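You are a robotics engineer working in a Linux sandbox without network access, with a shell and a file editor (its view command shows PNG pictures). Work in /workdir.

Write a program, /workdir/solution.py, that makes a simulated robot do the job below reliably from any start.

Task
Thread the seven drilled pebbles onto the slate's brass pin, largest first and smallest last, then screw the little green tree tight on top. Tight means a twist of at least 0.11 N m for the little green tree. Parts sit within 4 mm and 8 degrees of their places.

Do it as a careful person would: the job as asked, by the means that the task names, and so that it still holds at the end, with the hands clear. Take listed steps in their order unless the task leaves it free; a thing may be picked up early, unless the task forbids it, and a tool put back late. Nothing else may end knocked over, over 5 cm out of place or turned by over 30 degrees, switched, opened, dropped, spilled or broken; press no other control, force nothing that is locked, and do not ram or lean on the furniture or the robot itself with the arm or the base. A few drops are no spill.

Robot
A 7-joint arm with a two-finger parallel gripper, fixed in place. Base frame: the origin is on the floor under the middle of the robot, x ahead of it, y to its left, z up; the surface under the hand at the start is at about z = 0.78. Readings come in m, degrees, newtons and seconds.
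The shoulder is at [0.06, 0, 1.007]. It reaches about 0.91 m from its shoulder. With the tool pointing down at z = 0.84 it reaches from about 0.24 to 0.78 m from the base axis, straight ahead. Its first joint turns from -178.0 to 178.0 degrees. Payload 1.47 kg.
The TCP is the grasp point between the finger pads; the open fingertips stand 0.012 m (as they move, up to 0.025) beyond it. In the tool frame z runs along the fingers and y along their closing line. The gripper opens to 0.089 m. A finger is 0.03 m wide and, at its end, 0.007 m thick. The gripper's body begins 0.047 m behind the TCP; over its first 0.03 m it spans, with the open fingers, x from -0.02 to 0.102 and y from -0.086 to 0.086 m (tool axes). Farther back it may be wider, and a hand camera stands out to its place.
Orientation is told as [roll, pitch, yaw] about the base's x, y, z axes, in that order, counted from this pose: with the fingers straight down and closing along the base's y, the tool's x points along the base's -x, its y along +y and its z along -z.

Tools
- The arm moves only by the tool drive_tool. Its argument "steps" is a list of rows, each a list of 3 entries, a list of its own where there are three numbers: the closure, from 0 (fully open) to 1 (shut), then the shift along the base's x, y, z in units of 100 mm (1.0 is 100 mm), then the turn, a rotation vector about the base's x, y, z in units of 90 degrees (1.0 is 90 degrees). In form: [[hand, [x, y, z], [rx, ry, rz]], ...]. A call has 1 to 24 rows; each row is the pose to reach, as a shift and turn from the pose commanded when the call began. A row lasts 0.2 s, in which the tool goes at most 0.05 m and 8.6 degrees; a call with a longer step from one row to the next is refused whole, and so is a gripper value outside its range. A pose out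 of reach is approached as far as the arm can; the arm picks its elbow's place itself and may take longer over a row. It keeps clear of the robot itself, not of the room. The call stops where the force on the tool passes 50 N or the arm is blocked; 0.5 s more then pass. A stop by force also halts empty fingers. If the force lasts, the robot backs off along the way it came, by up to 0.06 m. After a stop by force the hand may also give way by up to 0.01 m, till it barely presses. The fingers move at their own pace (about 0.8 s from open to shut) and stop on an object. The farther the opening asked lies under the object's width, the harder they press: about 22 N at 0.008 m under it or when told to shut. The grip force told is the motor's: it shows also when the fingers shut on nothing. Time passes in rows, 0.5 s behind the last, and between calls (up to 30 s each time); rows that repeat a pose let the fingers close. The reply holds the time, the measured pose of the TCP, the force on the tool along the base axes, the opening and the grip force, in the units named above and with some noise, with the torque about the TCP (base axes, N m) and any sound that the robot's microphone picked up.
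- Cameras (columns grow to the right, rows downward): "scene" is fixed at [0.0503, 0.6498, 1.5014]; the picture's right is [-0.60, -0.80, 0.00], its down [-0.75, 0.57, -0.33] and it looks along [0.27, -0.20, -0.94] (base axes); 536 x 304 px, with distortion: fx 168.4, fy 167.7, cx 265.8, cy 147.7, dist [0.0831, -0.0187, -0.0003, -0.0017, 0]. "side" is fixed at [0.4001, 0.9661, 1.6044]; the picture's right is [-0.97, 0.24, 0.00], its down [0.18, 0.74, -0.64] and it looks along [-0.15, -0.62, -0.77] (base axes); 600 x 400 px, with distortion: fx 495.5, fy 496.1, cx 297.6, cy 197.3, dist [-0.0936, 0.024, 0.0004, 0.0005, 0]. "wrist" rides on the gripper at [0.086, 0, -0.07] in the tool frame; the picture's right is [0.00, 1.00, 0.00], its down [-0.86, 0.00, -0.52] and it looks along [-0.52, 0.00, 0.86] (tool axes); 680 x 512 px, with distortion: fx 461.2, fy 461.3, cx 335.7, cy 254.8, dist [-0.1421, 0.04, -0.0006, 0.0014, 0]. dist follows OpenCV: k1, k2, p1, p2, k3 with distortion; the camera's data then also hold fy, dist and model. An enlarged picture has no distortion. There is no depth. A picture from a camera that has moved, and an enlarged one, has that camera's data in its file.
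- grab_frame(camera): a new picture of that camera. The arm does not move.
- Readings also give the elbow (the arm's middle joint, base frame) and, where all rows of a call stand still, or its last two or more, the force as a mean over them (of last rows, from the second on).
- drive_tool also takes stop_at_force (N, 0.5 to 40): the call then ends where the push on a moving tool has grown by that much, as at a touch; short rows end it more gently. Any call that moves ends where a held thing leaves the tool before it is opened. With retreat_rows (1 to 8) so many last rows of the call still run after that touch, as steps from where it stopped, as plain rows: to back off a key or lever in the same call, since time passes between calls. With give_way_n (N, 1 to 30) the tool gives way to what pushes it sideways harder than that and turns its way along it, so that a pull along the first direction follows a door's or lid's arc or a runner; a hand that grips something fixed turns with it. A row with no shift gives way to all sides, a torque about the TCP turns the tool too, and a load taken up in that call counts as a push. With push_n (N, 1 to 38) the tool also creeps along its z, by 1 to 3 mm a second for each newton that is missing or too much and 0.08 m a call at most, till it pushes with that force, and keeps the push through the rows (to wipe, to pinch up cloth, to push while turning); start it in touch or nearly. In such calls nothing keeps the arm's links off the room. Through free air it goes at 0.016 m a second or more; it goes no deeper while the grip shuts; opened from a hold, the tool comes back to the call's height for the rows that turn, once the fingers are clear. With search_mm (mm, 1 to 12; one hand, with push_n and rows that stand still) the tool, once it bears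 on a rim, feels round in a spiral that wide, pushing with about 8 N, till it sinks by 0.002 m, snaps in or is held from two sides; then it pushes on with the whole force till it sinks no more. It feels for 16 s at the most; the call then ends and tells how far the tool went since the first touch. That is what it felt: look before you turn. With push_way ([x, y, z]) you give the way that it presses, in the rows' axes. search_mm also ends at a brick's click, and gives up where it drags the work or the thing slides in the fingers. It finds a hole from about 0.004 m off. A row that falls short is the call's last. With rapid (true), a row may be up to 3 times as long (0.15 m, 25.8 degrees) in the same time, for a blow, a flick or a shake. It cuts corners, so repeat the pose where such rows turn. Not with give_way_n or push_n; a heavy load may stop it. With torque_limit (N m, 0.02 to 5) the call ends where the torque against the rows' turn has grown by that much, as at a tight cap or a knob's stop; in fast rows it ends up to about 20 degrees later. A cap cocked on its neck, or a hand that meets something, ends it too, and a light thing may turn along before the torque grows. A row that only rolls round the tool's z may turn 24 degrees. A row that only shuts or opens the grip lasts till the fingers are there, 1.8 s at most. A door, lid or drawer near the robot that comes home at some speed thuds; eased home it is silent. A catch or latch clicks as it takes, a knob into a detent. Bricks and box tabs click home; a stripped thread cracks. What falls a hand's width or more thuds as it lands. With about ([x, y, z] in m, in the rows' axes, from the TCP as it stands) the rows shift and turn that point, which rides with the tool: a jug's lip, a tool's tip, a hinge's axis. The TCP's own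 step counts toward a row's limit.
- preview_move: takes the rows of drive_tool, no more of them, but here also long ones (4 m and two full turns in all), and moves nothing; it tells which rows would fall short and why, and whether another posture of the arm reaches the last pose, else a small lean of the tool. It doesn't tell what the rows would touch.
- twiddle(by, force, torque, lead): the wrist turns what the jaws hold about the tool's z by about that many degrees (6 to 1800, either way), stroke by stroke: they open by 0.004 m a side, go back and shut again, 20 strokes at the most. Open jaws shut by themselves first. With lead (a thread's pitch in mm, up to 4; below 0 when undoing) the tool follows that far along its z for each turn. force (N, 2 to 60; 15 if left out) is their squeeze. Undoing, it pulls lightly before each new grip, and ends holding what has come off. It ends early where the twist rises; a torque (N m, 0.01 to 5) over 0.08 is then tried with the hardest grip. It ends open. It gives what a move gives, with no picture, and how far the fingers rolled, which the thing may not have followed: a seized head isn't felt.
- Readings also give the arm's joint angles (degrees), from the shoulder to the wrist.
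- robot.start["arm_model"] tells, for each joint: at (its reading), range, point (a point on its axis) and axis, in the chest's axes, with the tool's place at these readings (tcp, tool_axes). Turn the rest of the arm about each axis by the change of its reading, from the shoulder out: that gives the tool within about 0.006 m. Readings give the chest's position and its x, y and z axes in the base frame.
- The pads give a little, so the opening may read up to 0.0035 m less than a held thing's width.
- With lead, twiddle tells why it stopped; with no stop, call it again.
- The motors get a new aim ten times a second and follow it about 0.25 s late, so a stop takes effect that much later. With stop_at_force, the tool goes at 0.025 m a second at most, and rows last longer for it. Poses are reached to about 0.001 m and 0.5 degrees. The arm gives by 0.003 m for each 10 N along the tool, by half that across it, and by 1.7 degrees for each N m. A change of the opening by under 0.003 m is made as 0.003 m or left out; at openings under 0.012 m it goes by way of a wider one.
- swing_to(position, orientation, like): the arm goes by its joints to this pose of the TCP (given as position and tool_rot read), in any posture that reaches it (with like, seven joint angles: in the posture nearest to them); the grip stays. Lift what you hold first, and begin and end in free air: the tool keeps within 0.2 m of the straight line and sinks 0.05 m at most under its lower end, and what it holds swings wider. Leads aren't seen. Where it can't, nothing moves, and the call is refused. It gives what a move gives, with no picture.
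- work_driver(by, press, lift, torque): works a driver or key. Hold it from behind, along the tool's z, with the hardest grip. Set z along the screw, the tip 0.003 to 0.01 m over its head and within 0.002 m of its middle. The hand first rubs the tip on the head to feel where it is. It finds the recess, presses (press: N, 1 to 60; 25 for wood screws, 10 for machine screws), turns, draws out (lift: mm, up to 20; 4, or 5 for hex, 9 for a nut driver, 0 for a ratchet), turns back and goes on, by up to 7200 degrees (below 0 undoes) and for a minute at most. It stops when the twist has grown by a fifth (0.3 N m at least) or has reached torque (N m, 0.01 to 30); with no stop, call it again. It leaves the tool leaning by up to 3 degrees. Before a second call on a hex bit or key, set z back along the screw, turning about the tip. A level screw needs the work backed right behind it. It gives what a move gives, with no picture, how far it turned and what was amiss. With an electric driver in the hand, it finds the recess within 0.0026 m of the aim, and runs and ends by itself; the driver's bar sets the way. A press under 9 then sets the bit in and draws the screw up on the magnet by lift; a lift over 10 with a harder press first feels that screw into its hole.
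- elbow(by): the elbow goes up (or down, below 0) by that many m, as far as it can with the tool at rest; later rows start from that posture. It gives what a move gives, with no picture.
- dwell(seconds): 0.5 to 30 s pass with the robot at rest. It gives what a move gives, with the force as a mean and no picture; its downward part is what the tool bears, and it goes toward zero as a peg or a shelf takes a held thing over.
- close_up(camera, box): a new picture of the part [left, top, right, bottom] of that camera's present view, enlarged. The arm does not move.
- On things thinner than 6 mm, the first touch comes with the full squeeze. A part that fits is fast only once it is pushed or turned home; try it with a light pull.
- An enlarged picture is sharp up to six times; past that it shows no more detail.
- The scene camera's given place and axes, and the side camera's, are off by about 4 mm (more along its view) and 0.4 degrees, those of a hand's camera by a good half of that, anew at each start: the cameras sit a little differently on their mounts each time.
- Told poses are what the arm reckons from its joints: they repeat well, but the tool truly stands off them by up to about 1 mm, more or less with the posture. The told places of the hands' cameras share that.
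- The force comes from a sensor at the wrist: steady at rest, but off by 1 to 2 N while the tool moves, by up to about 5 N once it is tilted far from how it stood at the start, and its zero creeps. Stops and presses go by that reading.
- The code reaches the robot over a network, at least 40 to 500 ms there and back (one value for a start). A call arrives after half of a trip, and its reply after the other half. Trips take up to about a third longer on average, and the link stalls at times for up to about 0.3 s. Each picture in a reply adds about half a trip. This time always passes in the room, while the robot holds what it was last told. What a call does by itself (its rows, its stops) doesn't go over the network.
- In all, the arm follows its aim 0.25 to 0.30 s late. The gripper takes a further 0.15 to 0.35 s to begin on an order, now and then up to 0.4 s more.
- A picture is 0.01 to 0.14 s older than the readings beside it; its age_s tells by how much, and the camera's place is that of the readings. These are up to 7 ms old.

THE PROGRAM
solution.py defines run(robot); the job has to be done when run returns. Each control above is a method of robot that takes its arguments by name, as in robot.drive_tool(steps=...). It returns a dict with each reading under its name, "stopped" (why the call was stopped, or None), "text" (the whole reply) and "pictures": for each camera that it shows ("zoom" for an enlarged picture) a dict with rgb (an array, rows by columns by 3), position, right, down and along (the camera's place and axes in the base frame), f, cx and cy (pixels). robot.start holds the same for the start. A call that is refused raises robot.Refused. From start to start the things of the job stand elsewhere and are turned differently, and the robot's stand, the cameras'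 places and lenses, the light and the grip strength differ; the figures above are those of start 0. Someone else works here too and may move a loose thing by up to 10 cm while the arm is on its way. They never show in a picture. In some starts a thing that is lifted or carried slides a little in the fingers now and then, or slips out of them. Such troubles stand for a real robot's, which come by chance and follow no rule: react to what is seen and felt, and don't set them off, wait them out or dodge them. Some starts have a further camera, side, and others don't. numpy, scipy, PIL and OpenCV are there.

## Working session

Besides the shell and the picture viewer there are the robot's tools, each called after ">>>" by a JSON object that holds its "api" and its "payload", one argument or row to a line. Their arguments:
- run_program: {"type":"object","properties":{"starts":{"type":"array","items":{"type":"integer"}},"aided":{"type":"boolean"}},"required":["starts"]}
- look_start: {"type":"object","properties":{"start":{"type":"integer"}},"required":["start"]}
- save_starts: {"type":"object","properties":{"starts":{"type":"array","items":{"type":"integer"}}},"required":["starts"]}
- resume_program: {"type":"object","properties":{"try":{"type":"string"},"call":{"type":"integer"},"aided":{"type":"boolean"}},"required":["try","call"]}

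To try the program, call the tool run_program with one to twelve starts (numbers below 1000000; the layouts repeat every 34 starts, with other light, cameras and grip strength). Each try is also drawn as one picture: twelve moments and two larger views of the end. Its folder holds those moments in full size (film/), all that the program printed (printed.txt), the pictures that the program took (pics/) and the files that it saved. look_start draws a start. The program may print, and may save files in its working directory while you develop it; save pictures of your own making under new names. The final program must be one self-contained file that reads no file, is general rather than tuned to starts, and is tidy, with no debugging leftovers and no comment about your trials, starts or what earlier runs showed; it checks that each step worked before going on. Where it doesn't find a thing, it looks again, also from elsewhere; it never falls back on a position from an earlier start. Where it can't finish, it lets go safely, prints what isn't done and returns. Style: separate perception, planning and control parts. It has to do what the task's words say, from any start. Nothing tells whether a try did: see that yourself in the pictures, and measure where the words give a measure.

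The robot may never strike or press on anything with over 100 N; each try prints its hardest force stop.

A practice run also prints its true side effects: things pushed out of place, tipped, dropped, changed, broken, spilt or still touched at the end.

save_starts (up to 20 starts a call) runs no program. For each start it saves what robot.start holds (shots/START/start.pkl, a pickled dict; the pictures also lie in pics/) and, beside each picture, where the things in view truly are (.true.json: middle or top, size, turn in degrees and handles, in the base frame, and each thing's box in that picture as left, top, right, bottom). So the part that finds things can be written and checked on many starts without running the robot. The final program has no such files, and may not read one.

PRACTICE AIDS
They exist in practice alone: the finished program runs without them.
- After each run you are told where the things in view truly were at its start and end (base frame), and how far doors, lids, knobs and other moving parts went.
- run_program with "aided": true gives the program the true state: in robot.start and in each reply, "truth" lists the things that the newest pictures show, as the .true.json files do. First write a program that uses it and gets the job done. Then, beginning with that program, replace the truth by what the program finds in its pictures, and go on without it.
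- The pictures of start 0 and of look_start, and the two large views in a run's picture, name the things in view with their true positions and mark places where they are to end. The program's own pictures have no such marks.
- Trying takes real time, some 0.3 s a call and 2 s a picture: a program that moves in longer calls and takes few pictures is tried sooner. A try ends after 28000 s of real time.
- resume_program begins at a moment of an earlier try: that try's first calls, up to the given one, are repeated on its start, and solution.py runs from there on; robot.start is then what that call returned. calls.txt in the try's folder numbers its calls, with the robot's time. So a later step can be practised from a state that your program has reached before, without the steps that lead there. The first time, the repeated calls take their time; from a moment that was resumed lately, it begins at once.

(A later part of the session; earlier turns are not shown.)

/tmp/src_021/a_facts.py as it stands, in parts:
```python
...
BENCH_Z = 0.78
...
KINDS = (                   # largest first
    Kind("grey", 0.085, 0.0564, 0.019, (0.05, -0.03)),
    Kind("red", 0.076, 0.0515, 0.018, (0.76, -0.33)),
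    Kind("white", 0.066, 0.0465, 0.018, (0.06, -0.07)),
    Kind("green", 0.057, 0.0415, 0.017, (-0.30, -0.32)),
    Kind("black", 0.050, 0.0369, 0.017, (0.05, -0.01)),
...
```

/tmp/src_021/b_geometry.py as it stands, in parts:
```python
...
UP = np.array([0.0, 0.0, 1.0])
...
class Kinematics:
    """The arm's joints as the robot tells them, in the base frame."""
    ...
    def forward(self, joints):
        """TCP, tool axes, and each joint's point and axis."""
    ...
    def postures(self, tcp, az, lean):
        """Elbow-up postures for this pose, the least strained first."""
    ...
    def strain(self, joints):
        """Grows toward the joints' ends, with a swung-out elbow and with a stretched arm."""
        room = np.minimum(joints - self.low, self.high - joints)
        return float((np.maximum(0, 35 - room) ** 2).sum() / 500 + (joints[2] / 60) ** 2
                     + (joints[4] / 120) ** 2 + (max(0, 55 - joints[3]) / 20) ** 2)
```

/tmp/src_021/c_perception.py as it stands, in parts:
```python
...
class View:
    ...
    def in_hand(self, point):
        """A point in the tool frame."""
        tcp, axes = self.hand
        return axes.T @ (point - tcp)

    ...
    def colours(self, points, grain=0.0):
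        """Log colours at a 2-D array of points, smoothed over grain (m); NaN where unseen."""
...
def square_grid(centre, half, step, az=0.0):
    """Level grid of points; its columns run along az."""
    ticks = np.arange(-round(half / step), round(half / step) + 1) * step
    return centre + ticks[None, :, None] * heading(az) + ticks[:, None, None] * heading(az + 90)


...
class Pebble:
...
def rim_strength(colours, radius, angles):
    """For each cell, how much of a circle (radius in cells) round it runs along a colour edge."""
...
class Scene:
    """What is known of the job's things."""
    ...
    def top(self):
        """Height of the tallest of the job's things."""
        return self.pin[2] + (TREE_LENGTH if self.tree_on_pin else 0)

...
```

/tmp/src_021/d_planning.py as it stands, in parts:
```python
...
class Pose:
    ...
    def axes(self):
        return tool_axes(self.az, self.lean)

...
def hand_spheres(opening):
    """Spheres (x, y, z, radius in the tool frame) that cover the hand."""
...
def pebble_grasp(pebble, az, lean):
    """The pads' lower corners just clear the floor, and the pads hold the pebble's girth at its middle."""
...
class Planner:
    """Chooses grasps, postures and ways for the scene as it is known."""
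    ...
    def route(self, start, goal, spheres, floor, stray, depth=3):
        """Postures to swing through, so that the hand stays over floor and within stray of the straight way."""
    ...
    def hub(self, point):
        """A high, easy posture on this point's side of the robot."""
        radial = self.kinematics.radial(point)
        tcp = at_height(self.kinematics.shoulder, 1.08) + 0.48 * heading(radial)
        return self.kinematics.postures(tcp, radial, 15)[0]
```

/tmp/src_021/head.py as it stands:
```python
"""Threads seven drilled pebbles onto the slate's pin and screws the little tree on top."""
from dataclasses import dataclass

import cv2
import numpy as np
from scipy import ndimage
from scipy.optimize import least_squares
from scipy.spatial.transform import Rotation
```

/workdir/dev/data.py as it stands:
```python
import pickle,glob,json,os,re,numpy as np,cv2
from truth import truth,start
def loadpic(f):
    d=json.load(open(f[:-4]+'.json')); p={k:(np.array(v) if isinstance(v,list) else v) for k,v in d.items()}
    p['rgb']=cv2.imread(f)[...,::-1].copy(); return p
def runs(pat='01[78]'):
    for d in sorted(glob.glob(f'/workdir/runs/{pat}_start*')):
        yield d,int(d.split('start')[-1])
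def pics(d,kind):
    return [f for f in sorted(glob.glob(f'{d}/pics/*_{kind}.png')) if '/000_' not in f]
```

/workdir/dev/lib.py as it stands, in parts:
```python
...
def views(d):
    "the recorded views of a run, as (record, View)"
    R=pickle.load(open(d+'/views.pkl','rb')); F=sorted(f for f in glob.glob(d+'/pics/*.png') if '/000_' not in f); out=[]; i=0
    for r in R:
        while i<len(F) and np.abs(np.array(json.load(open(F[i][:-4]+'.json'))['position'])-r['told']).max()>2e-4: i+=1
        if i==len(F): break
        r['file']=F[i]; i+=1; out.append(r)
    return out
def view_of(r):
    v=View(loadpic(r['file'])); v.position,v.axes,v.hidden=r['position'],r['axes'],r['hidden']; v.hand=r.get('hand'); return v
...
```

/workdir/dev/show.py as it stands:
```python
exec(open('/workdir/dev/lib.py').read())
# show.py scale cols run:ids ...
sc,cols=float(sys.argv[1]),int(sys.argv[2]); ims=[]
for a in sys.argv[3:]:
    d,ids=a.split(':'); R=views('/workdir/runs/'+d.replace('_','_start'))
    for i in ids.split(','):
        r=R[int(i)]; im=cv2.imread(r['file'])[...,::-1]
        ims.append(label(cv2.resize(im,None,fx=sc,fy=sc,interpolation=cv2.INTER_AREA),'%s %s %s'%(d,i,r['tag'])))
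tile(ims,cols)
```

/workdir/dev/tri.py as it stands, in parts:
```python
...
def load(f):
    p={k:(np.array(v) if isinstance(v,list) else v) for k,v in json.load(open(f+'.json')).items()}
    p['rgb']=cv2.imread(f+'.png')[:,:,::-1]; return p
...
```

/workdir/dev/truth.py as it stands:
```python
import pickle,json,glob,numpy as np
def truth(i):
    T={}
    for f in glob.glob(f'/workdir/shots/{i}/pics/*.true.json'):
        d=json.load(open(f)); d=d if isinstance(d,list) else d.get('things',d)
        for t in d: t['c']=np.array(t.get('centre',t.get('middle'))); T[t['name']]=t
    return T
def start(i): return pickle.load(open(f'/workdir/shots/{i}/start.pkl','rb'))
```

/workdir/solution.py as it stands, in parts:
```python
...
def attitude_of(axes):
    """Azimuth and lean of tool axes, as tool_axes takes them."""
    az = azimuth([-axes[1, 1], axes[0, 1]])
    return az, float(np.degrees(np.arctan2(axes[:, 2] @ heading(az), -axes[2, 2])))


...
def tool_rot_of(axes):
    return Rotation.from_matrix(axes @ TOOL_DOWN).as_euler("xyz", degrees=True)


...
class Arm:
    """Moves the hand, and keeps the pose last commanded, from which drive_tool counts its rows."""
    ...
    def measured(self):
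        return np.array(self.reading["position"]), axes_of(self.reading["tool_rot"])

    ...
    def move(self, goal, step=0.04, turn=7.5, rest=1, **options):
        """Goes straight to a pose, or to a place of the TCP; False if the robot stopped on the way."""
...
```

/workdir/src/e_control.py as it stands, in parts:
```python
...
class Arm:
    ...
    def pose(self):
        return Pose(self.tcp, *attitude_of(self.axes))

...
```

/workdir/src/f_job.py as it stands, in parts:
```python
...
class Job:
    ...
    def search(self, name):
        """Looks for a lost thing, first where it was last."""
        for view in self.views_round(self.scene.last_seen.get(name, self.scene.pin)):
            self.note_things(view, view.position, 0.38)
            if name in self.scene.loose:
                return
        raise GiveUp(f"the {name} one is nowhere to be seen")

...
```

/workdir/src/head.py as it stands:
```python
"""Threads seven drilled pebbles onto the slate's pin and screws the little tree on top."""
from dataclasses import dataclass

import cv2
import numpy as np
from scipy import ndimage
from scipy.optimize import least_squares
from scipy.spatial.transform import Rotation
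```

View /workdir/dev/a.jpg

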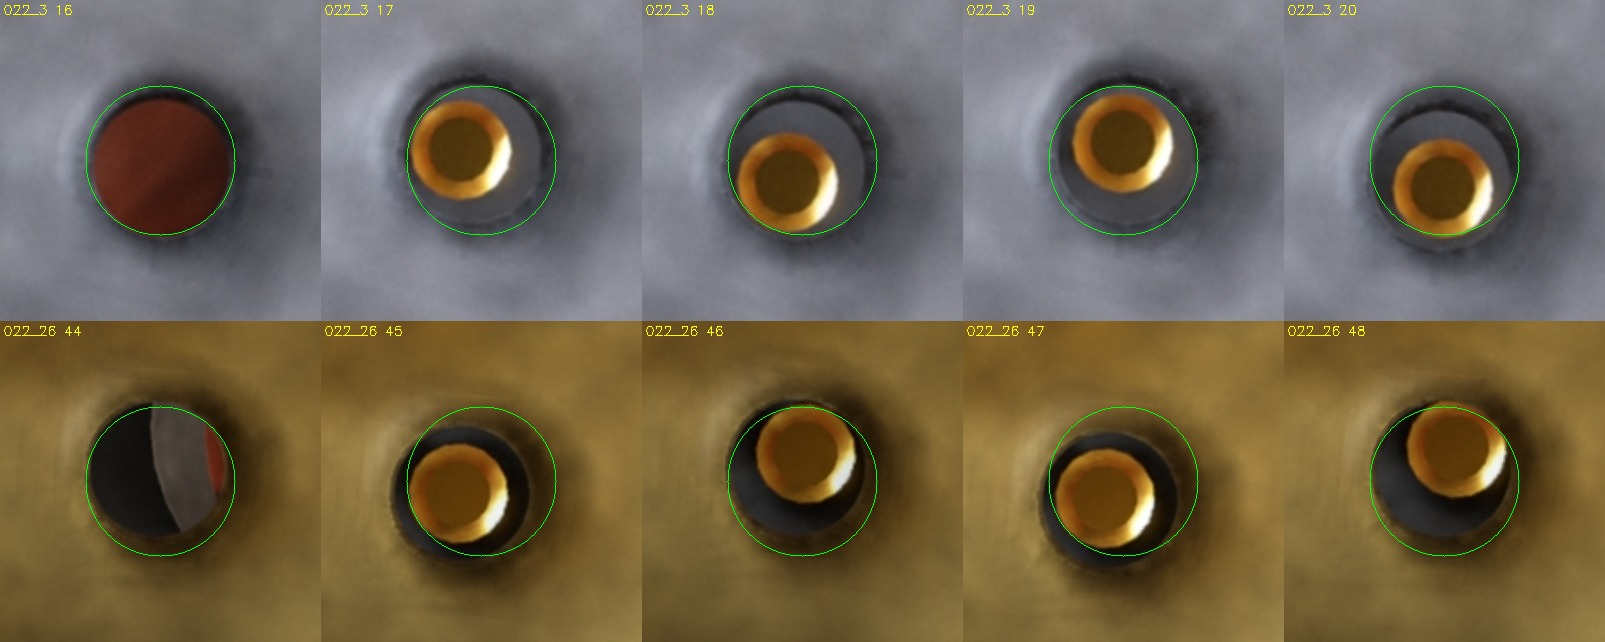

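```bash
cd /workdir && cat > dev/t_hole2.py <<'E'
exec(open('/workdir/dev/lib.py').read())
K={k.name:k for k in KINDS}
def cases(batch):
    for d in sorted(glob.glob('/workdir/runs/%s_start*'%batch)):
        R=views(d); kind=None; first=True
        for l in open(d+'/log.txt'):
            w=l.split()
            if w[:2]==['==','thread']: kind=K[w[2]]
            if w[0]=='view':
                if w[2]=='line_up' and int(w[1])<len(R): yield d[-2:].strip('t'),int(w[1]),kind,first,R[int(w[1])]; first=False
                else: first=True
def nominal(kind):
    p=Pebble(kind,np.array([0.4,0,BENCH_Z+kind.height-0.001]),0,1); g=pebble_grasp(p,0,49.)
    return g.pose.axes.T@(p.hole-(kind.height-0.001)*UP-g.pose.tcp)
if __name__=='__main__':
  out=[]
  for s,i,kind,first,r in cases('022'):
    v=view_of(r); near=v.hand[0]+v.hand[1]@nominal(kind)+0.002*UP
    step=0.0001; pts=square_grid(near,0.012,step); c=v.colours(pts); best=[]
    for rad in np.arange(0.0033,0.0043,0.0001):
        sc=rim_strength(c,rad/step,np.arange(0,360,10.)); cell=np.unravel_index(sc.argmax(),sc.shape); best.append((sc[cell],rad,cell))
    b=max(best); p=v.in_hand(pts[b[2]])
    d=0 if first else np.linalg.norm(p-prev)*1000
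    prev=p
    print(s,i,kind.name,'first' if first else '     ','score %.2f rad %.2f shift %.2f'%(b[0],b[1]*1000,d),np.round((pts[b[2]]-near)[:2]*1000,1))
E
python3 dev/t_hole2.py > /tmp/h.txt; wc -l /tmp/h.txt; awk '{print $(NF>0?1:1)}' /dev/null; grep -v first /tmp/h.txt | awk '{print $9}' | sort -n | awk '{a[NR]=$1} END{for(i=1;i<=10;i++) printf "%s ", a[int(NR*i/10)]; print ""}'; grep -o 'rad [0-9.]*' /tmp/h.txt | sort | uniq -c; grep -v first /tmp/h.txt | awk '$9>0.5'; echo; awk '{for(i=1;i<NF;i++) if($i=="score" && $(i+1)<0.62) print}' /tmp/h.txt
```

```text
301 /tmp/h.txt
0.00 0.10 0.10 0.10 0.14 0.20 0.30 0.51 0.85 21.34 
     19 rad 3.30
      5 rad 3.40
      6 rad 3.50
      9 rad 3.60
     65 rad 3.70
    168 rad 3.80
     19 rad 3.90
      6 rad 4.00
      1 rad 4.10
      3 rad 4.20
17 41 green       score 0.36 rad 3.30 shift 1.71 [-6.   7.6]
17 44 green       score 0.40 rad 3.30 shift 3.91 [-8.9  8.4]
17 45 green       score 0.35 rad 3.30 shift 21.34 [ 7.2 -5.6]
17 46 green       score 0.35 rad 3.30 shift 0.81 [ 8.  -5.7]
17 47 green       score 0.34 rad 3.40 shift 1.32 [ 6.7 -5.9]
17 68 yellow       score 0.82 rad 3.40 shift 0.51 [ 0.  -0.2]
21 98 blue       score 0.50 rad 3.70 shift 18.89 [ 3.1 -7.9]
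21 102 blue       score 0.47 rad 4.20 shift 1.21 [-4.5  4.3]
21 103 blue       score 0.50 rad 3.30 shift 13.73 [ 3.3 -7. ]
21 104 blue       score 0.49 rad 3.60 shift 2.30 [ 1.4 -8.3]
21 105 blue       score 0.49 rad 3.50 shift 14.63 [-4.   5.3]
21 108 blue       score 0.47 rad 3.40 shift 1.12 [-4.   5.4]
21 109 blue       score 0.51 rad 3.90 shift 15.44 [ 4.  -7.8]
24 30 white       score 0.79 rad 3.80 shift 0.51 [-0.1 -0.1]
3 17 grey       score 0.67 rad 3.30 shift 0.92 [-0.7 -1.3]
3 18 grey       score 0.71 rad 3.80 shift 0.58 [-0.4 -0.8]
3 19 grey       score 0.70 rad 3.30 shift 0.63 [-0.6 -1.4]
3 20 grey       score 0.71 rad 3.70 shift 0.51 [-0.5 -0.9]
3 28 grey       score 0.71 rad 3.70 shift 0.60 [ 0.1 -0.7]
3 29 grey       score 0.70 rad 3.80 shift 0.61 [ 0.2 -0.1]
3 30 grey       score 0.69 rad 3.60 shift 0.61 [ 0.3 -0.7]
3 31 grey       score 0.69 rad 3.80 shift 0.51 [ 0.2 -0.2]
3 39 grey       score 0.69 rad 3.30 shift 0.98 [-0.6 -1.1]
3 41 grey       score 0.70 rad 3.80 shift 0.73 [-0.1 -0.1]
3 50 grey       score 0.69 rad 3.30 shift 0.85 [-0.5 -1.4]
3 51 grey       score 0.69 rad 3.60 shift 0.73 [-0.3 -0.7]
3 52 grey       score 0.67 rad 3.30 shift 0.73 [-0.5 -1.4]
3 53 grey       score 0.73 rad 3.70 shift 1.23 [-0.2 -0.2]
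3 61 grey       score 0.67 rad 3.40 shift 0.92 [-0.3 -1.1]
3 63 grey       score 0.70 rad 3.30 shift 0.54 [-0.5 -1.1]
3 64 grey       score 0.74 rad 3.80 shift 0.58 [-0.2 -0.6]
3 72 grey       score 0.69 rad 3.30 shift 1.09 [ 0.  -1.2]
3 73 grey       score 0.76 rad 3.70 shift 1.12 [ 0.2 -0.1]
3 83 grey       score 0.71 rad 3.30 shift 1.02 [-0.4 -1.1]
3 95 grey       score 0.68 rad 3.30 shift 0.89 [ 0.  -0.8]
3 97 grey       score 0.69 rad 3.80 shift 0.63 [0.5 0.1]
3 106 grey       score 0.72 rad 3.70 shift 0.60 [ 0.2 -0.7]
3 107 grey       score 0.69 rad 3.80 shift 0.60 [ 0.2 -0.1]
3 108 grey       score 0.72 rad 3.70 shift 0.51 [ 0.1 -0.6]
3 116 grey       score 0.70 rad 3.50 shift 0.85 [-0.9 -1.2]
3 118 grey       score 0.72 rad 3.80 shift 0.63 [-0.8 -0.8]
9 69 yellow       score 0.81 rad 3.30 shift 0.61 [-0.6  0. ]

17 40 green first score 0.40 rad 3.30 shift 0.00 [-4.6  8.6]
17 41 green       score 0.36 rad 3.30 shift 1.71 [-6.   7.6]
17 43 green first score 0.35 rad 3.30 shift 0.00 [-6.4  5.4]
17 44 green       score 0.40 rad 3.30 shift 3.91 [-8.9  8.4]
17 45 green       score 0.35 rad 3.30 shift 21.34 [ 7.2 -5.6]
17 46 green       score 0.35 rad 3.30 shift 0.81 [ 8.  -5.7]
17 47 green       score 0.34 rad 3.40 shift 1.32 [ 6.7 -5.9]
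21 97 blue first score 0.54 rad 4.20 shift 0.00 [-5.9  8.7]
21 98 blue       score 0.50 rad 3.70 shift 18.89 [ 3.1 -7.9]
21 99 blue       score 0.50 rad 3.50 shift 0.34 [ 3.4 -7.7]
21 101 blue first score 0.48 rad 3.40 shift 0.00 [-4.   5.4]
21 102 blue       score 0.47 rad 4.20 shift 1.21 [-4.5  4.3]
21 103 blue       score 0.50 rad 3.30 shift 13.73 [ 3.3 -7. ]
21 104 blue       score 0.49 rad 3.60 shift 2.30 [ 1.4 -8.3]
21 105 blue       score 0.49 rad 3.50 shift 14.63 [-4.   5.3]
21 107 blue first score 0.47 rad 4.20 shift 0.00 [-4.5  4.4]
21 108 blue       score 0.47 rad 3.40 shift 1.12 [-4.   5.4]
21 109 blue       score 0.51 rad 3.90 shift 15.44 [ 4.  -7.8]
```

```bash
cd /workdir && awk '/== thread green/{c++} c>=1' runs/022_start17/log.txt | cut -c1-175 | head -44; python3 dev/show.py 0.45 4 022_17:33,34,35,36,37,38,39,40
```

```text
== thread green
swing 238.4 [0.3814, 0.4999, 0.995] [-6.0, 24.8, -94.6] F [-0.5, -0.1, 0.2] M [0.01, -0.06, -0.02] op 0.089 q [47, 11, 5, 105, 24, 48, -48] [ 47.  11.   5. 105.  24.  49. -49.
swing 240.1 [0.4163, 0.5172, 0.9958] [0.1, 31.3, -124.4] F [-0.5, -0.2, 0.0] M [0.03, -0.07, -0.01] op 0.089 q [57, 10, -1, 112, 0, 26, 0] [ 55.  10.   0. 112.   0.  26.  -0.]
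view 35 look_again 240.1 drift [0.2 0.1 0.6]
   seen green [0.4358 0.5478 0.796 ] yaw 33 score 0.64 err [-0.2  1.8] yaw -4 tilt 0 z 0.788
   cheapest 7.86
   grasp [0.4358 0.5478 0.8047] aside -15 lean 0 width 0.0423 [56. 44. -0. 50. -0. 86. 14.]
swing 242.6 [0.4359, 0.5476, 0.9885] [0.0, 0.2, -138.9] F [-0.3, -0.1, -0.1] M [0.02, -0.04, 0.01] op 0.089 q [56, 44, 0, 51, 0, 86, 14] [56. 44. -0. 50. -0. 86. 14.]   
drive 244.2 [0.4359, 0.5476, 0.9884] [0.0, 0.2, -138.9] F [-0.3, -0.1, 0.0] M [0.02, -0.04, 0.01] op 0.0589 q [56, 44, 0, 51, 0, 86, 14]    
drive 250.0 [0.4357, 0.5473, 0.8646] [0.0, 0.2, -138.9] F [-0.5, -0.2, 0.1] M [0.03, -0.08, 0.01] op 0.0589 q [56, 44, 0, 69, 0, 66, 14] {'stop_at_force': 6}   
view 36 look_again 250.0 drift [-0.5 -0.  -0.2]
   seen green [0.4508 0.6088 0.796 ] yaw 36 score 0.47 err [-0.2  1.8] yaw -4 tilt 0 z 0.788
   cheapest 6.14
   grasp [0.4449 0.6057 0.8081] aside -30 lean 49 width 0.0423 [ 69.  26.  -9.  95. -54.  26.  76.]
!! trouble: it lies otherwise than thought
== thread green
drive 252.1 [0.436, 0.5473, 0.9882] [0.0, 0.2, -138.9] F [-0.4, 0.0, -0.1] M [0.0, -0.06, 0.01] op 0.0589 q [55, 44, 1, 51, 0, 85, 15]    
drive 253.9 [0.436, 0.5472, 0.9882] [0.0, 0.2, -138.9] F [-0.4, 0.0, -0.1] M [0.0, -0.07, 0.01] op 0.089 q [55, 44, 1, 51, 0, 86, 15]    
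swing 255.8 [0.4313, 0.5775, 0.9955] [0.0, 31.5, -122.8] F [-0.3, -0.2, -0.2] M [0.05, -0.05, -0.01] op 0.089 q [56, 21, 2, 97, -1, 30, 1] [57. 21.  0. 97.  0. 30. -0.]   
view 37 look_again 255.8 drift [0.1 0.1 0.6]
   seen green [0.4508 0.6088 0.796 ] yaw 36 score 0.65 err [-0.2  1.8] yaw -4 tilt 0 z 0.788
   seen tree [0.4279 0.6506 0.7982] yaw -56 score 0.48 err [154.9 286.6] yaw 67 tilt 80 z 0.799
   cheapest 10.28
   grasp [0.4537 0.6048 0.8066] aside 69 lean 49 width 0.0570 [ 41.  48.   4.  57.  48.  74. -95.]
swing 257.8 [0.442, 0.5911, 0.9943] [-6.4, 26.5, -95.3] F [-0.5, -0.3, -0.1] M [0.07, -0.08, -0.03] op 0.089 q [49, 33, 3, 75, 22, 55, -44] [ 50.  33.   3.  75.  22.  55. -44.
swing 259.6 [0.4536, 0.6047, 0.989] [0.4, 49.0, -53.8] F [-0.1, -0.2, -0.1] M [0.03, -0.02, -0.01] op 0.089 q [40, 47, 6, 57, 46, 73, -95] [ 41.  48.   4.  57.  48.  74. -95.]
drive 261.4 [0.4539, 0.6046, 0.9892] [0.3, 49.0, -53.9] F [-0.2, -0.2, -0.2] M [0.03, -0.02, -0.01] op 0.073 q [40, 47, 6, 57, 46, 73, -95]    
drive 267.2 [0.4538, 0.6046, 0.8661] [0.3, 49.0, -53.9] F [-0.4, 0.0, 0.1] M [0.0, -0.05, -0.01] op 0.073 q [39, 54, 9, 65, 48, 63, -105] {'stop_at_force': 6}   
view 38 look_again 267.2 drift [ 0.   0.2 -0.5]
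   seen green [0.4508 0.6078 0.796 ] yaw 36 score 0.55 err [-0.2  0.8] yaw -4 tilt 0 z 0.788
   seen tree [0.4299 0.6496 0.7982] yaw -62 score 0.83 err [156.9 285.6] yaw 61 tilt 80 z 0.799
   cheapest 9.69
   grasp [0.4537 0.6038 0.8066] aside 69 lean 49 width 0.0570 [ 41.  47.   4.  57.  48.  74. -96.]
drive 268.7 [0.4541, 0.6032, 0.857] [0.3, 49.0, -53.9] F [-0.4, -0.2, -0.1] M [0.03, -0.05, -0.03] op 0.073 q [39, 55, 9, 65, 48, 62, -106]    
drive 271.7 [0.4537, 0.6033, 0.8073] [0.6, 48.9, -53.8] F [-1.0, -0.5, 1.4] M [0.03, -0.16, -0.04] op 0.073 q [39, 59, 10, 65, 48, 59, -109] {'stop_at_force': 6}   
drive 273.3 [0.4532, 0.6037, 0.8068] [-0.2, 49.1, -54.3] F [-1.0, 0.2, 0.5] M [0.0, -0.05, -0.03] op 0.0573 q [40, 60, 8, 64, 50, 60, -110]    
drive 276.1 [0.4538, 0.6038, 0.9896] [0.1, 49.0, -53.9] F [-0.4, 0.0, -0.9] M [0.01, -0.05, -0.02] op 0.0557 q [39, 48, 8, 57, 45, 73, -95]    
   cheapest 0.49
swing 278.0 [0.3697, 0.4475, 0.9897] [0.2, 49.0, -55.0] F [-0.3, 0.0, -0.9] M [0.01, -0.05, -0.02] op 0.0557 q [33, 11, 6, 110, 54, 67, -113] [  36.   11.    2.  110.   54.   
drive 279.4 [0.3697, 0.4476, 0.9895] [0.3, 49.0, -54.9] F [-0.3, 0.1, -0.8] M [0.0, -0.04, 0.0] op 0.0557 q [33, 11, 6, 110, 54, 67, -113]    
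view 39 sight_pin 279.4 drift [0.1 0.1 0.3]
   pin score 0.85 [0.3428 0.4867 0.9334] slant 0.26
   pin moved [-0.1  0.   0. ]
view 40 line_up 279.4 drift [0.  0.1 0.3]
```

View /workdir/dev/a.jpg

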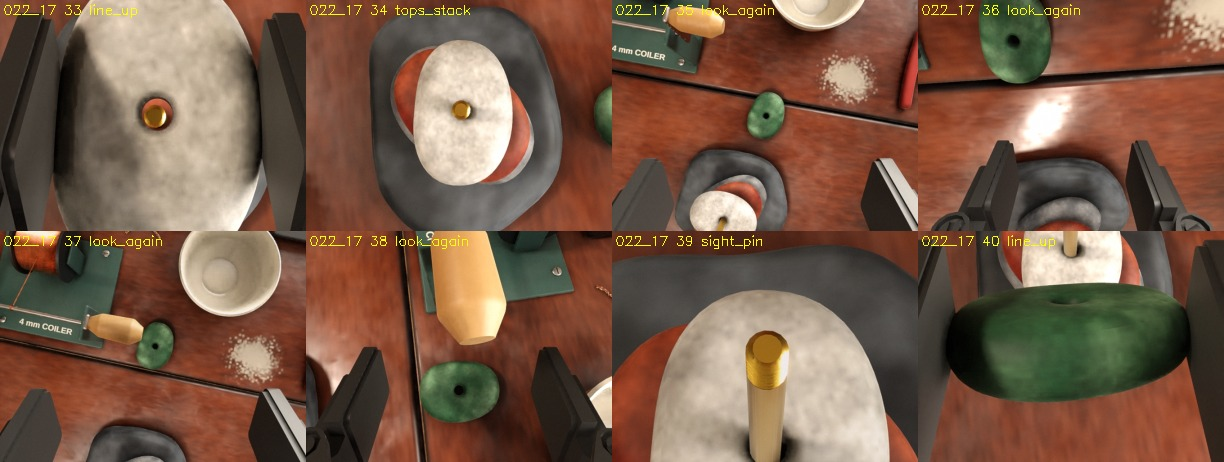

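```bash
cd /workdir && awk '/== thread grey/{c++} c==1' runs/022_start32/log.txt | cut -c1-215 | tail -22; echo; grep -B3 -A3 refused runs/022_start1/log.txt | cut -c1-215 | head -40; echo;  grep -B3 -A3 refused runs/022_start13/log.txt | cut -c1-215 | head -30
```

```text
   seen grey [0.2075 0.3444 0.798 ] yaw 45 score 0.66 err [-0.5 -0.6] yaw 0 tilt 0 z 0.789
   seen yellow [0.1225 0.3864 0.795 ] yaw 165 score 0.47 err [ 0.5 -1.6] yaw 6 tilt 0 z 0.788
   cheapest 2.00
   grasp [0.204  0.3409 0.8067] aside -22 lean 49 width 0.0564 [100. -21.   1. 152. 110. -41. -71.]
swing 59.4 [0.1985, 0.3246, 1.0644] [-27.7, 55.5, -131.4] F [-1.6, -0.9, -4.1] M [0.6, -0.18, -0.19] op 0.0889 q [65, -64, 2, 172, 49, 19, -36] [ 65. -64.   2. 172.  49.  19. -36.]   
swing 61.5 [0.2037, 0.3409, 0.9903] [-0.1, 49.1, -135.2] F [-1.2, -0.6, -2.1] M [0.2, -0.28, -0.04] op 0.0889 q [97, -21, 4, 152, 110, -41, -71] [100. -21.   1. 152. 110. -41. -71.]   
drive 63.4 [0.2038, 0.341, 0.9904] [-0.1, 49.0, -135.2] F [-1.3, -0.5, -2.1] M [0.2, -0.29, -0.05] op 0.0728 q [97, -21, 4, 152, 111, -41, -71]    
drive 69.2 [0.2037, 0.3412, 0.8667] [-0.1, 49.0, -135.2] F [-1.4, -0.2, -2.2] M [0.19, -0.31, -0.09] op 0.0728 q [91, 1, 9, 170, 62, -44, -10] {'stop_at_force': 6}   
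view 17 look_again 69.2 drift [-0.1  0.1 -0. ]
   seen grey [0.2075 0.3454 0.798 ] yaw 45 score 0.56 err [-0.5  0.4] yaw 0 tilt 0 z 0.789
   cheapest 1.70
   grasp [0.204  0.3419 0.8067] aside -22 lean 49 width 0.0564 [100. -21.   1. 152. 110. -41. -71.]
drive 70.8 [0.2044, 0.3421, 0.8571] [-0.1, 49.0, -135.3] F [-1.7, -0.7, -2.2] M [0.23, -0.33, -0.08] op 0.0728 q [90, 4, 8, 170, 59, -46, -7]    
drive 73.8 [0.2041, 0.3419, 0.8062] [-0.1, 49.0, -135.3] F [-1.6, -0.2, -2.4] M [0.19, -0.32, -0.1] op 0.0728 q [87, 21, 7, 169, 45, -58, 7] {'stop_at_force': 6}   
drive 75.7 [0.2039, 0.3418, 0.8063] [-0.1, 49.0, -135.3] F [-1.7, -0.3, -2.4] M [0.22, -0.34, -0.07] op 0.0563 q [87, 21, 7, 169, 45, -58, 7]    
drive 77.9 [0.2033, 0.3417, 0.9899] [-0.2, 49.0, -135.3] F [-1.7, -0.5, -4.4] M [0.23, -0.36, -0.09] op 0.0563 q [96, -21, 5, 152, 111, -40, -72]    
   cheapest 0.84
!! refused it found no way there; nothing moved
!! refused it found no way there; nothing moved
!! refused it found no way there; nothing moved
!! refused it found no way there; nothing moved
!! trouble: the arm found no way

   cheapest 2.52
   grasp [0.1492 0.6957 0.8085] aside -17 lean 49 width 0.0350 [130.  33. -50. 107.  24.   6.   6.]
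swing 483.9 [0.1484, 0.6819, 0.9919] [-1.4, 35.5, -106.9] F [-0.1, 0.1, 0.7] M [-0.06, 0.01, 0.0] op 0.0887 q [103, 22, -22, 101, 6, 23, 7] [105.  22. -24. 101.   8.  23.   6.]   
!! refused it found no way there; nothing moved
swing 486.1 [0.1228, 0.4757, 1.0804] [0.0, 15.1, -97.4] F [0.2, 0.2, 0.4] M [-0.04, 0.04, 0.01] op 0.0887 q [80, -12, 2, 116, 1, 61, -1] [ 82. -12.  -0. 115.  -0.  61.   0.]   
swing 487.5 [0.136, 0.5858, 1.0339] [-8.7, 25.1, -111.0] F [-0.1, -0.5, 0.5] M [0.03, -0.02, 0.0] op 0.0887 q [90, 4, -8, 112, 6, 39, 7] [105.   4. -24. 111.   7.  39.   6.]   
!! refused it found no way there; nothing moved
swing 489.2 [0.1212, 0.476, 1.0808] [-0.3, 15.5, -97.3] F [-0.3, -0.1, 0.4] M [-0.01, -0.04, 0.0] op 0.0887 q [80, -12, 2, 116, 1, 61, -1] [ 83. -12.  -0. 115.  -0.  61.   0.]   
swing 490.8 [0.135, 0.5862, 1.0345] [-8.8, 25.3, -111.2] F [0.2, -0.3, 0.3] M [0.04, 0.04, 0.02] op 0.0887 q [100, 4, -19, 112, 7, 39, 7] [106.   4. -24. 112.   7.  39.   6.]   
!! refused it found no way there; nothing moved
swing 492.4 [0.122, 0.4761, 1.0807] [-0.2, 15.3, -97.6] F [-0.1, 0.0, 0.0] M [0.0, -0.01, 0.0] op 0.0887 q [80, -12, 2, 116, 1, 61, 0] [ 82. -12.  -0. 115.  -0.  61.   0.]   
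swing 493.4 [0.1209, 0.4764, 1.0801] [-0.2, 15.0, -97.7] F [-0.1, -0.1, 0.6] M [0.0, 0.0, 0.0] op 0.0887 q [80, -12, 2, 115, 1, 61, 0] [ 83. -12.  -0. 115.  -0.  61.   0.]   
swing 494.9 [0.135, 0.5856, 1.0346] [-8.7, 25.0, -111.1] F [0.1, 0.2, 1.0] M [-0.08, 0.02, 0.01] op 0.0887 q [93, 4, -11, 111, 6, 39, 7] [106.   4. -24. 111.   7.  39.   6.]   
!! refused it found no way there; nothing moved
!! trouble: the arm found no way
== thread blue
swing 496.4 [0.147, 0.6658, 0.9948] [0.4, 31.1, -97.1] F [0.2, 0.1, 0.6] M [-0.07, 0.02, 0.02] op 0.0887 q [81, 18, 2, 101, -2, 29, 1] [ 83.  18.  -0. 101.  -0.  29.   0.]   
--
   cheapest 4.86
   grasp [0.1495 0.6955 0.8085] aside -14 lean 49 width 0.0350 [126.  30. -44. 107.  25.   4.   1.]
swing 498.4 [0.1479, 0.6805, 0.9919] [-1.7, 36.6, -105.0] F [0.3, 0.6, 0.6] M [-0.12, 0.06, 0.03] op 0.0887 q [101, 21, -19, 103, 7, 21, 4] [103.  21. -22. 103.   9.  21.   2.]   
!! refused it found no way there; nothing moved
swing 500.5 [0.1222, 0.4756, 1.0805] [0.2, 15.3, -97.4] F [0.0, 0.0, 0.5] M [-0.01, 0.0, 0.0] op 0.0887 q [80, -12, 2, 116, 0, 61, 0] [ 83. -12.  -0. 115.  -0.  61.   0.]   
!! refused it found no way there; nothing moved
swing 501.7 [0.1215, 0.4763, 1.08] [0.2, 15.0, -97.4] F [-0.2, -0.2, 0.4] M [0.03, -0.03, 0.0] op 0.0887 q [80, -12, 2, 115, 0, 61, 0] [ 83. -12.  -0. 115.  -0.  61.   0.]   
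!! refused it found no way there; nothing moved
swing 503.0 [0.1226, 0.4761, 1.0801] [0.2, 15.0, -97.4] F [0.0, -0.1, 0.6] M [-0.01, -0.01, 0.0] op 0.0887 q [80, -12, 2, 115, 0, 61, 0] [ 83. -12.  -0. 115.  -0.  61.   0.]   
swing 504.0 [0.1209, 0.4759, 1.0801] [0.2, 15.0, -97.4] F [-0.2, 0.1, 0.3] M [-0.02, -0.03, 0.0] op 0.0887 q [80, -12, 2, 116, 0, 61, 0] [ 83. -12.  -0. 115.  -0.  61.   0.]   
!! refused it found no way there; nothing moved
!! trouble: the arm found no way
== thread blue
swing 505.8 [0.1471, 0.6659, 0.9954] [-0.1, 30.9, -97.4] F [0.0, -0.5, 0.4] M [0.05, 0.0, 0.01] op 0.0887 q [79, 19, 4, 101, -2, 30, 1] [ 83.  18.  -0. 101.  -0.  29.   0.]   

   seen white [0.0615 0.5374 0.797 ] yaw 45 score 0.74 err [-1.5 -2.6] yaw 1 tilt 0 z 0.789
   seen blue [0.3185 0.5244 0.795 ] yaw 15 score 0.69 err [-2.5 -0.6] yaw 11 tilt 0 z 0.788
   seen tree [0.1283 0.4428 0.7982] yaw -163 score 0.94 err [ 1.3 -0.2] yaw 1 tilt 80 z 0.799
!! refused it found no way there; nothing moved
swing 13.1 [0.1162, 0.4771, 1.0804] [0.0, 14.8, -96.8] F [-0.6, 0.5, -0.9] M [-0.04, -0.11, -0.01] op 0.0888 q [83, -12, 0, 115, 0, 62, 0] [ 83. -12.  -0. 115.  -0.  61.   0.]   
!! refused it found no way there; nothing moved
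swing 14.8 [-0.1303, 0.4406, 1.0796] [0.1, 14.8, -66.7] F [-0.1, 0.5, -0.9] M [-0.03, -0.02, 0.04] op 0.0888 q [110, -12, 4, 115, 1, 62, 0] [113. -12.  -0. 115.  -0.  61.   0.]   
!! refused it found no way there; nothing moved
swing 16.4 [0.1181, 0.4764, 1.0803] [-0.2, 14.7, -97.0] F [-0.2, 0.3, -0.5] M [-0.02, -0.07, 0.01] op 0.0888 q [80, -12, 2, 115, 1, 62, -1] [ 83. -12.  -0. 115.  -0.  61.   0.]   
swing 18.7 [-0.1289, 0.4416, 1.0802] [0.1, 14.9, -67.1] F [-0.2, 0.7, -1.0] M [-0.06, -0.03, 0.03] op 0.0888 q [109, -12, 4, 115, 1, 61, 0] [113. -12.  -0. 115.  -0.  61.   0.]   
!! refused it found no way there; nothing moved
swing 20.2 [-0.2091, 0.6287, 1.0948] [0.2, 30.9, -66.9] F [-0.4, 1.1, -1.8] M [-0.01, -0.05, 0.04] op 0.0888 q [111, 18, 3, 85, -2, 46, 1] [113.  18.  -0.  85.  -0.  46.   0.]   
view 4 overviews 20.2 drift [ 0.6  0.4 -1. ]
swing 22.9 [0.2413, 0.4483, 1.0944] [0.3, 31.0, -111.7] F [-0.5, 0.0, -1.2] M [0.12, -0.1, 0.0] op 0.0888 q [65, -22, 3, 129, 1, 41, -1] [ 67. -21.   1. 129.   1.  41.  -0.]   
```

```bash
cd /workdir && grep -n -E ' (7[0-9]\.[0-9]|8[0-5]\.[0-9]) s' runs/022_start32/calls.txt; cat > /tmp/r.py <<'E'
exec(open('/workdir/dev/lib.py').read())
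from truth import *
S=start(32); k=Kinematics(S); sc=Scene(k.shoulder); pl=Planner(k,sc)
print(k.low,k.high,k.shoulder)
q=np.array([96,-21,5,152,111,-40,-72.]); 
for stray in (0.04,0.12):
    w=pl.route(q,pl.hub(k.forward(q)[0]),hand_spheres(0.056),sc.top()+0.018,stray)
    for j in w: print(stray,np.round(j),k.forward(j)[0])
g=Pose(np.array([0.204,0.3419,0.8067]),45,49.)
for p in k.postures(g.tcp,45,49): print(np.round(p),k.strain(p))
for p in k.postures(g.tcp,225,49): print(np.round(p),k.strain(p))
E
python3 /tmp/r.py; cat dev/t_hull.py | head -40
```

```text
49:49 70.8 s drive_tool
50:50 73.8 s drive_tool
51:51 75.7 s drive_tool
52:52 77.9 s drive_tool
53:53 79.5 s swing_to
54:54 85.0 s drive_tool
[-175. -116. -175.   -3. -175.  -95. -175.] [175. 118. 175. 181. 175. 178. 175.] [0.06  0.    1.007]
0.04 [ 65. -35.  -4. 156.  73.  26. -68.] [0.224 0.392 1.034]
0.04 [ 60. -23.  -3. 136.  39.  47. -42.] [0.235 0.417 1.057]
0.04 [ 67. -12.  -0. 115.   0.  61.  -0.] [0.245 0.443 1.08 ]
0.12 [ 65. -35.  -4. 156.  73.  26. -68.] [0.224 0.392 1.034]
0.12 [ 67. -12.  -0. 115.   0.  61.  -0.] [0.245 0.443 1.08 ]
[ 93.  21.   1. 170.  44. -56.   9.] 1.2615768571385577
[  72.   -6.    2.  162. -134.   30.  157.] 2.371471955896923
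exec(open('/workdir/dev/t_survey.py').read().split("if __name__")[0])
def is_wood(colours):
    t = tint(colours)
    return (t[...,0] > 0.12) & (t[...,1] > -1.6*t[...,0]) & (t[...,1]<0.03)
ims=[]
for d,s in runs():
    if s in (0,3): continue
    T=truth(s); c=T['slate cairn base']['c']
    V=[hidefingers(View(loadpic(f))) for f in pics(d,'wrist')]; V=[v for v in V if v.position[2]>1.195]
    G=square_grid(np.array([0.35,0.5,BENCH_Z]),0.5,0.005)
    C=[v.colours(G,0.002) for v in V]
    seen=np.sum([np.isfinite(k[...,0]) for k in C],0); wood=np.sum([is_wood(k) for k in C],0)
    m=(seen>0)&(wood==0)
    o=ndimage.binary_opening(m,np.ones((5,5)))
    top=np.nan_to_num(np.exp(np.nanmedian(C,axis=0))-8)
    top[m]=0.5*top[m]+[0,0,127]; top[o]=[0,255,255]
    ims+=[cv2.resize(top,None,fx=2,fy=2,interpolation=0)]
tile(ims,4)
```

View /workdir/runs/022_start32/film.png

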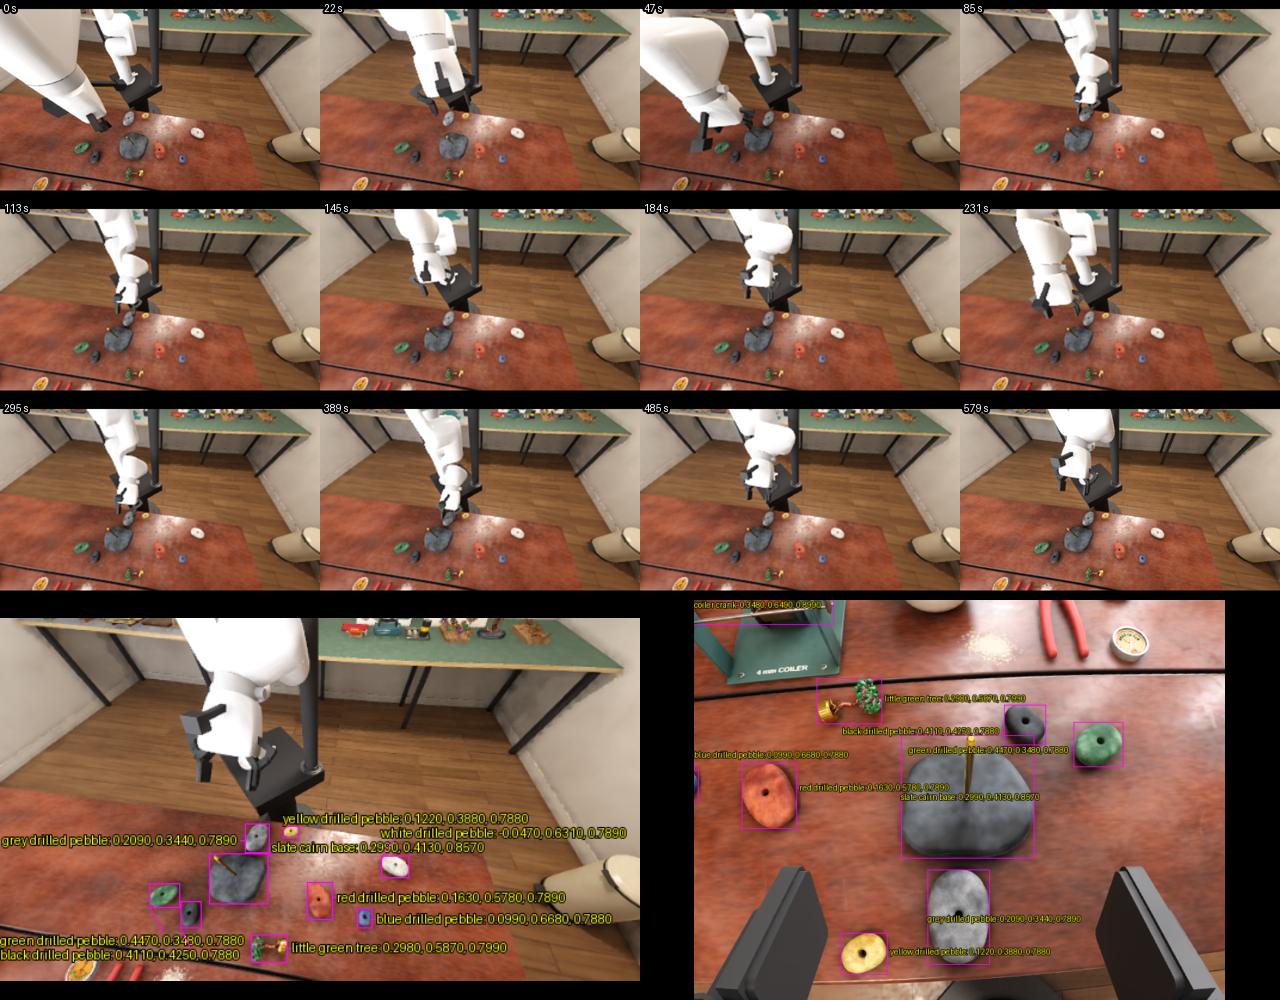

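```bash
cd /workdir && cat src/head.py dev/quiet.py src/[a-e]_*.py > solution.py && python3 - <<'E'
import pickle
S=pickle.load(open('/workdir/shots/32/start.pkl','rb'))
keep={k:S[k] for k in ('arm_model','chest position','chest axes','tool_rot')}
open('/workdir/solution.py','a').write('''
S0=%r
def run(robot):
    k=Kinematics(S0); sc=Scene(k.shoulder); pl=Planner(k,sc)
    r=robot.start; q0=np.array(r["joint angles"]); p0=r["position"]; o0=r["tool_rot"]
    print(q0,p0)
    def go(tag,j,like=True):
        t,a=k.forward(np.array(j,float))[:2]
        try:
            o=robot.swing_to(position=t.tolist(),orientation=tool_rot_of(a).tolist(),**({'like':list(map(float,j))} if like else {}))
            print(tag,'ok',np.round(o['joint angles']),o['t'],o['opening'],o['text'][:0])
        except robot.Refused as e:
            print(tag,'refused',e); return
        try:
            o=robot.swing_to(position=p0,orientation=o0,like=q0.tolist()); print('   back',np.round(o['joint angles']))
        except robot.Refused as e: print('   back refused',e)
    w=[65,-35,-4,156,73,26,-68]
    go('way',w); go('way nolike',w,False)
    go('hub',[67,-12,0,115,0,61,0]); go('hub nolike',[67,-12,0,115,0,61,0],False)
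    go('second',[60,-23,-3,136,39,47,-42])
    go('in',[65,-64,2,172,49,19,-36])
    go('quarter',q0+0.25*(np.array(w)-q0)); go('half',q0+0.5*(np.array(w)-q0))
'''%keep)
E
```

```text
(no output)
```

>>> {"api": "resume_program", "payload": {
  "try": "022_start32",
  "call": 52,
  "aided": true
}}

```text
start 32: the program ran to its end; ended at 95 s after 12 calls; force stops 0; side effects: cairn grey is still touched; picture: runs/023_start32/film.png
truly, at the start (base frame, m): slate cairn base middle [0.253, 0.486, 0.857], turned -48.0 degrees; grey drilled pebble middle [0.208, 0.345, 0.789], turned -135.0 degrees; red drilled pebble middle [0.163, 0.578, 0.789], turned 76.0 degrees; white drilled pebble middle [-0.047, 0.631, 0.789], turned -60.0 degrees; green drilled pebble middle [0.447, 0.348, 0.788], turned -11.0 degrees; black drilled pebble middle [0.411, 0.425, 0.788], turned 78.0 degrees; yellow drilled pebble middle [0.122, 0.388, 0.788], turned 159.0 degrees; blue drilled pebble middle [0.099, 0.668, 0.788], turned 27.0 degrees; little green tree middle [0.298, 0.587, 0.799], turned 146.0 degrees; coiler crank middle [0.348, 0.649, 0.899], turned to 0.0 degrees (shut 0.0, open 360.0); bead dish middle [0.495, 0.637, 0.806], turned -45.0 degrees; pliers middle [0.593, 0.498, 0.788], turned 45.0 degrees; tree pendant in its resin mould middle [0.601, 0.396, 0.786], turned -45.0 degrees; coiler reel middle [0.337, 0.762, 0.82], turned to 0.0 degrees (shut 0.0, open 360.0); twisted copper offcut middle [0.447, 0.737, 0.781], turned -45.0 degrees
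truly, at the end (base frame, m): slate cairn base middle [0.299, 0.413, 0.857], turned -48.0 degrees; grey drilled pebble middle [0.207, 0.343, 0.969], turned -135.0 degrees; red drilled pebble middle [0.163, 0.578, 0.789], turned 76.0 degrees; white drilled pebble middle [-0.047, 0.631, 0.789], turned -60.0 degrees; green drilled pebble middle [0.447, 0.348, 0.788], turned -11.0 degrees; black drilled pebble middle [0.411, 0.425, 0.788], turned 78.0 degrees; yellow drilled pebble middle [0.122, 0.388, 0.788], turned 159.0 degrees; blue drilled pebble middle [0.099, 0.668, 0.788], turned 27.0 degrees; little green tree middle [0.298, 0.587, 0.799], turned 146.0 degrees; coiler crank middle [0.348, 0.649, 0.899], turned to 0.0 degrees (shut 0.0, open 360.0); tree pendant in its resin mould middle [0.601, 0.396, 0.786], turned -45.0 degrees
truly, parts that move: coiler crank turns from 0 (shut) to 360 (open) degrees: 0 at the start, 0 to 0 on the way, 0 at the end; coiler reel turns from 0 (shut) to 360 (open) degrees: 0 at the start, 0 to 0 on the way, 0 at the end; bead scale tare button slides from 0 (shut) to 2 (open) mm: -0 at the start, -0 to -0 on the way, -0 at the end; start key of the curing cabinet slides from 0 (shut) to 2 (open) mm: -0 at the start, -0 to -0 on the way, -0 at the end; curing cabinet door turns from 0 (shut) to 100 (open) degrees: 0 at the start, 0 to 0 on the way, 0 at the end
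[ 95.7 -20.9   5.1 151.7 111.  -40.1 -71.6] [0.2034, 0.3415, 0.99]
way refused it found no way there; nothing moved
way nolike ok [ 146.  -69.  -52.  143.  104.  -43. -120.] 80.3 0.0563 
   back [ 94. -21.   7. 152. 112. -39. -72.]
hub refused it found no way there; nothing moved
hub nolike ok [  26.   31.   71.   74.  144.  -80. -155.] 85.7 0.0563 
   back [ 93. -21.   7. 151. 112. -39. -73.]
second refused it found no way there; nothing moved
in refused it found no way there; nothing moved
quarter ok [ 89. -24.   2. 153. 101. -24. -71.] 90.4 0.0563 
   back [ 92. -21.   8. 152. 112. -39. -72.]
half ok [ 76. -28.   4. 154.  93.  -5. -70.] 93.0 0.0563 
   back [ 93. -21.   7. 151. 112. -39. -72.]
```

```bash
cd /workdir && cat > /tmp/r.py <<'E'
exec(open('/workdir/dev/lib.py').read())
from truth import *
import re
S=start(32); k=Kinematics(S)
def stats(a,b):
    a,b=np.array(a,float),np.array(b,float)
    F=[k.forward(a+s*(b-a)) for s in np.linspace(0,1,21)]
    P=np.array([f[0] for f in F]); off=np.linalg.norm(P-np.linspace(P[0],P[-1],21),axis=1).max(); sink=min(P[0,2],P[-1,2])-P[:,2].min()
    up=np.array([f[1][2] for f in F]); t0=np.degrees(np.arccos(np.clip(up@up[0],-1,1))); t1=np.degrees(np.arccos(np.clip(up@up[-1],-1,1)))
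    return off,sink,t0[-1],t0.max(),(t0+t1-t0[-1]).max()/2
q0=[95.7,-20.9,5.1,151.7,111,-40.1,-71.6]
for tag,b in [('way R',[65,-35,-4,156,73,26,-68]),('waynl',[146,-69,-52,143,104,-43,-120]),('hub R',[67,-12,0,115,0,61,0]),('hubnl',[26,31,71,74,144,-80,-155]),('second R',[60,-23,-3,136,39,47,-42]),('in R',[65,-64,2,172,49,19,-36]),('half',[76,-28,4,154,93,-5,-70])]:
    print(tag,np.round(stats(q0,b),3))
print('1',np.round(stats([103,22,-22,101,6,23,7],[130,33,-50,107,24,6,6]),3)); print('13',np.round(stats([110,-12,4,115,1,62,0],[113,-22,0,129,0,41,0]),3))
A=[]
for f in glob.glob('/workdir/runs/02[12]_*/log.txt'):
    prev=None
    for l in open(f):
        m=re.search(r'op ([\d.]+) q \[([^\]]*)\]',l)
        if m:
            q=[float(x) for x in m.group(2).split(',')]
            if l.startswith('swing') and prev: A.append((float(m.group(1))<0.075,*stats(prev,q),prev[5]*q[5]<0))
            prev=q
A=np.array(A,float)
for h in (0,1): print(h,(A[:,0]==h).sum(),A[A[:,0]==h].max(0),A[A[:,0]==h][:,-1].sum())
E
python3 /tmp/r.py
```

```text
way R [ 0.037  0.    20.532 20.532  0.131]
waynl [ 0.076  0.    21.036 21.036  1.141]
hub R [ 0.186  0.    33.031 33.031 17.051]
hubnl [ 0.044  0.    33.201 33.201 10.265]
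second R [ 0.101  0.    22.936 22.936  7.383]
in R [ 0.059  0.    17.859 22.07   4.577]
half [ 0.009  0.    14.15  14.15   0.01 ]
1 [ 0.018  0.014 12.923 12.923  0.012]
13 [ 0.002  0.    17.027 17.027  0.002]
0 777 [ 0.     0.115  0.016 69.65  69.65  13.24   1.   ] 58.0
1 269 [ 1.     0.039  0.011 62.036 62.036  5.503  1.   ] 34.0
```

```bash
cd /workdir && python3 - <<'E'
s=open('solution.py').read()
s=s[:s.index('    w=[65,-35')]+'''    w=np.array([65,-35,-4,156,73,26,-68.]); hub=np.array([67,-12,0,115,0,61,0.])
    def sw(j):
        t,a=k.forward(np.array(j,float))[:2]
        try:
            o=robot.swing_to(position=t.tolist(),orientation=tool_rot_of(a).tolist(),like=list(map(float,j)))
            print(np.round(j),'ok',np.round(o['joint angles']),o['elbow']); return o
        except robot.Refused as e: print(np.round(j),'refused')
    last=None
    for s in (0.4,0.6,0.7,0.8,0.9,1.0): last=sw(q0+s*(w-q0)) or last
    for s in (0.25,0.5,1.0): last=sw(w+s*(hub-w)) or last
    last=sw(q0+0.5*(w-q0)) or last; last=sw(q0) or last
    arm=Arm(robot); arm.reading=last; arm.tcp,arm.axes=arm.measured(); arm.closure=1.0
    t,a=k.forward(hub)[:2]
    print(arm.move(Pose(t,*attitude_of(a)),step=0.02,turn=4),arm.joints,arm.reading['position'],arm.reading['elbow'],arm.reading['text'][-300:])
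    sw(hub)
'''
open('solution.py','w').write(s)
E
```

```text
(no output)
```

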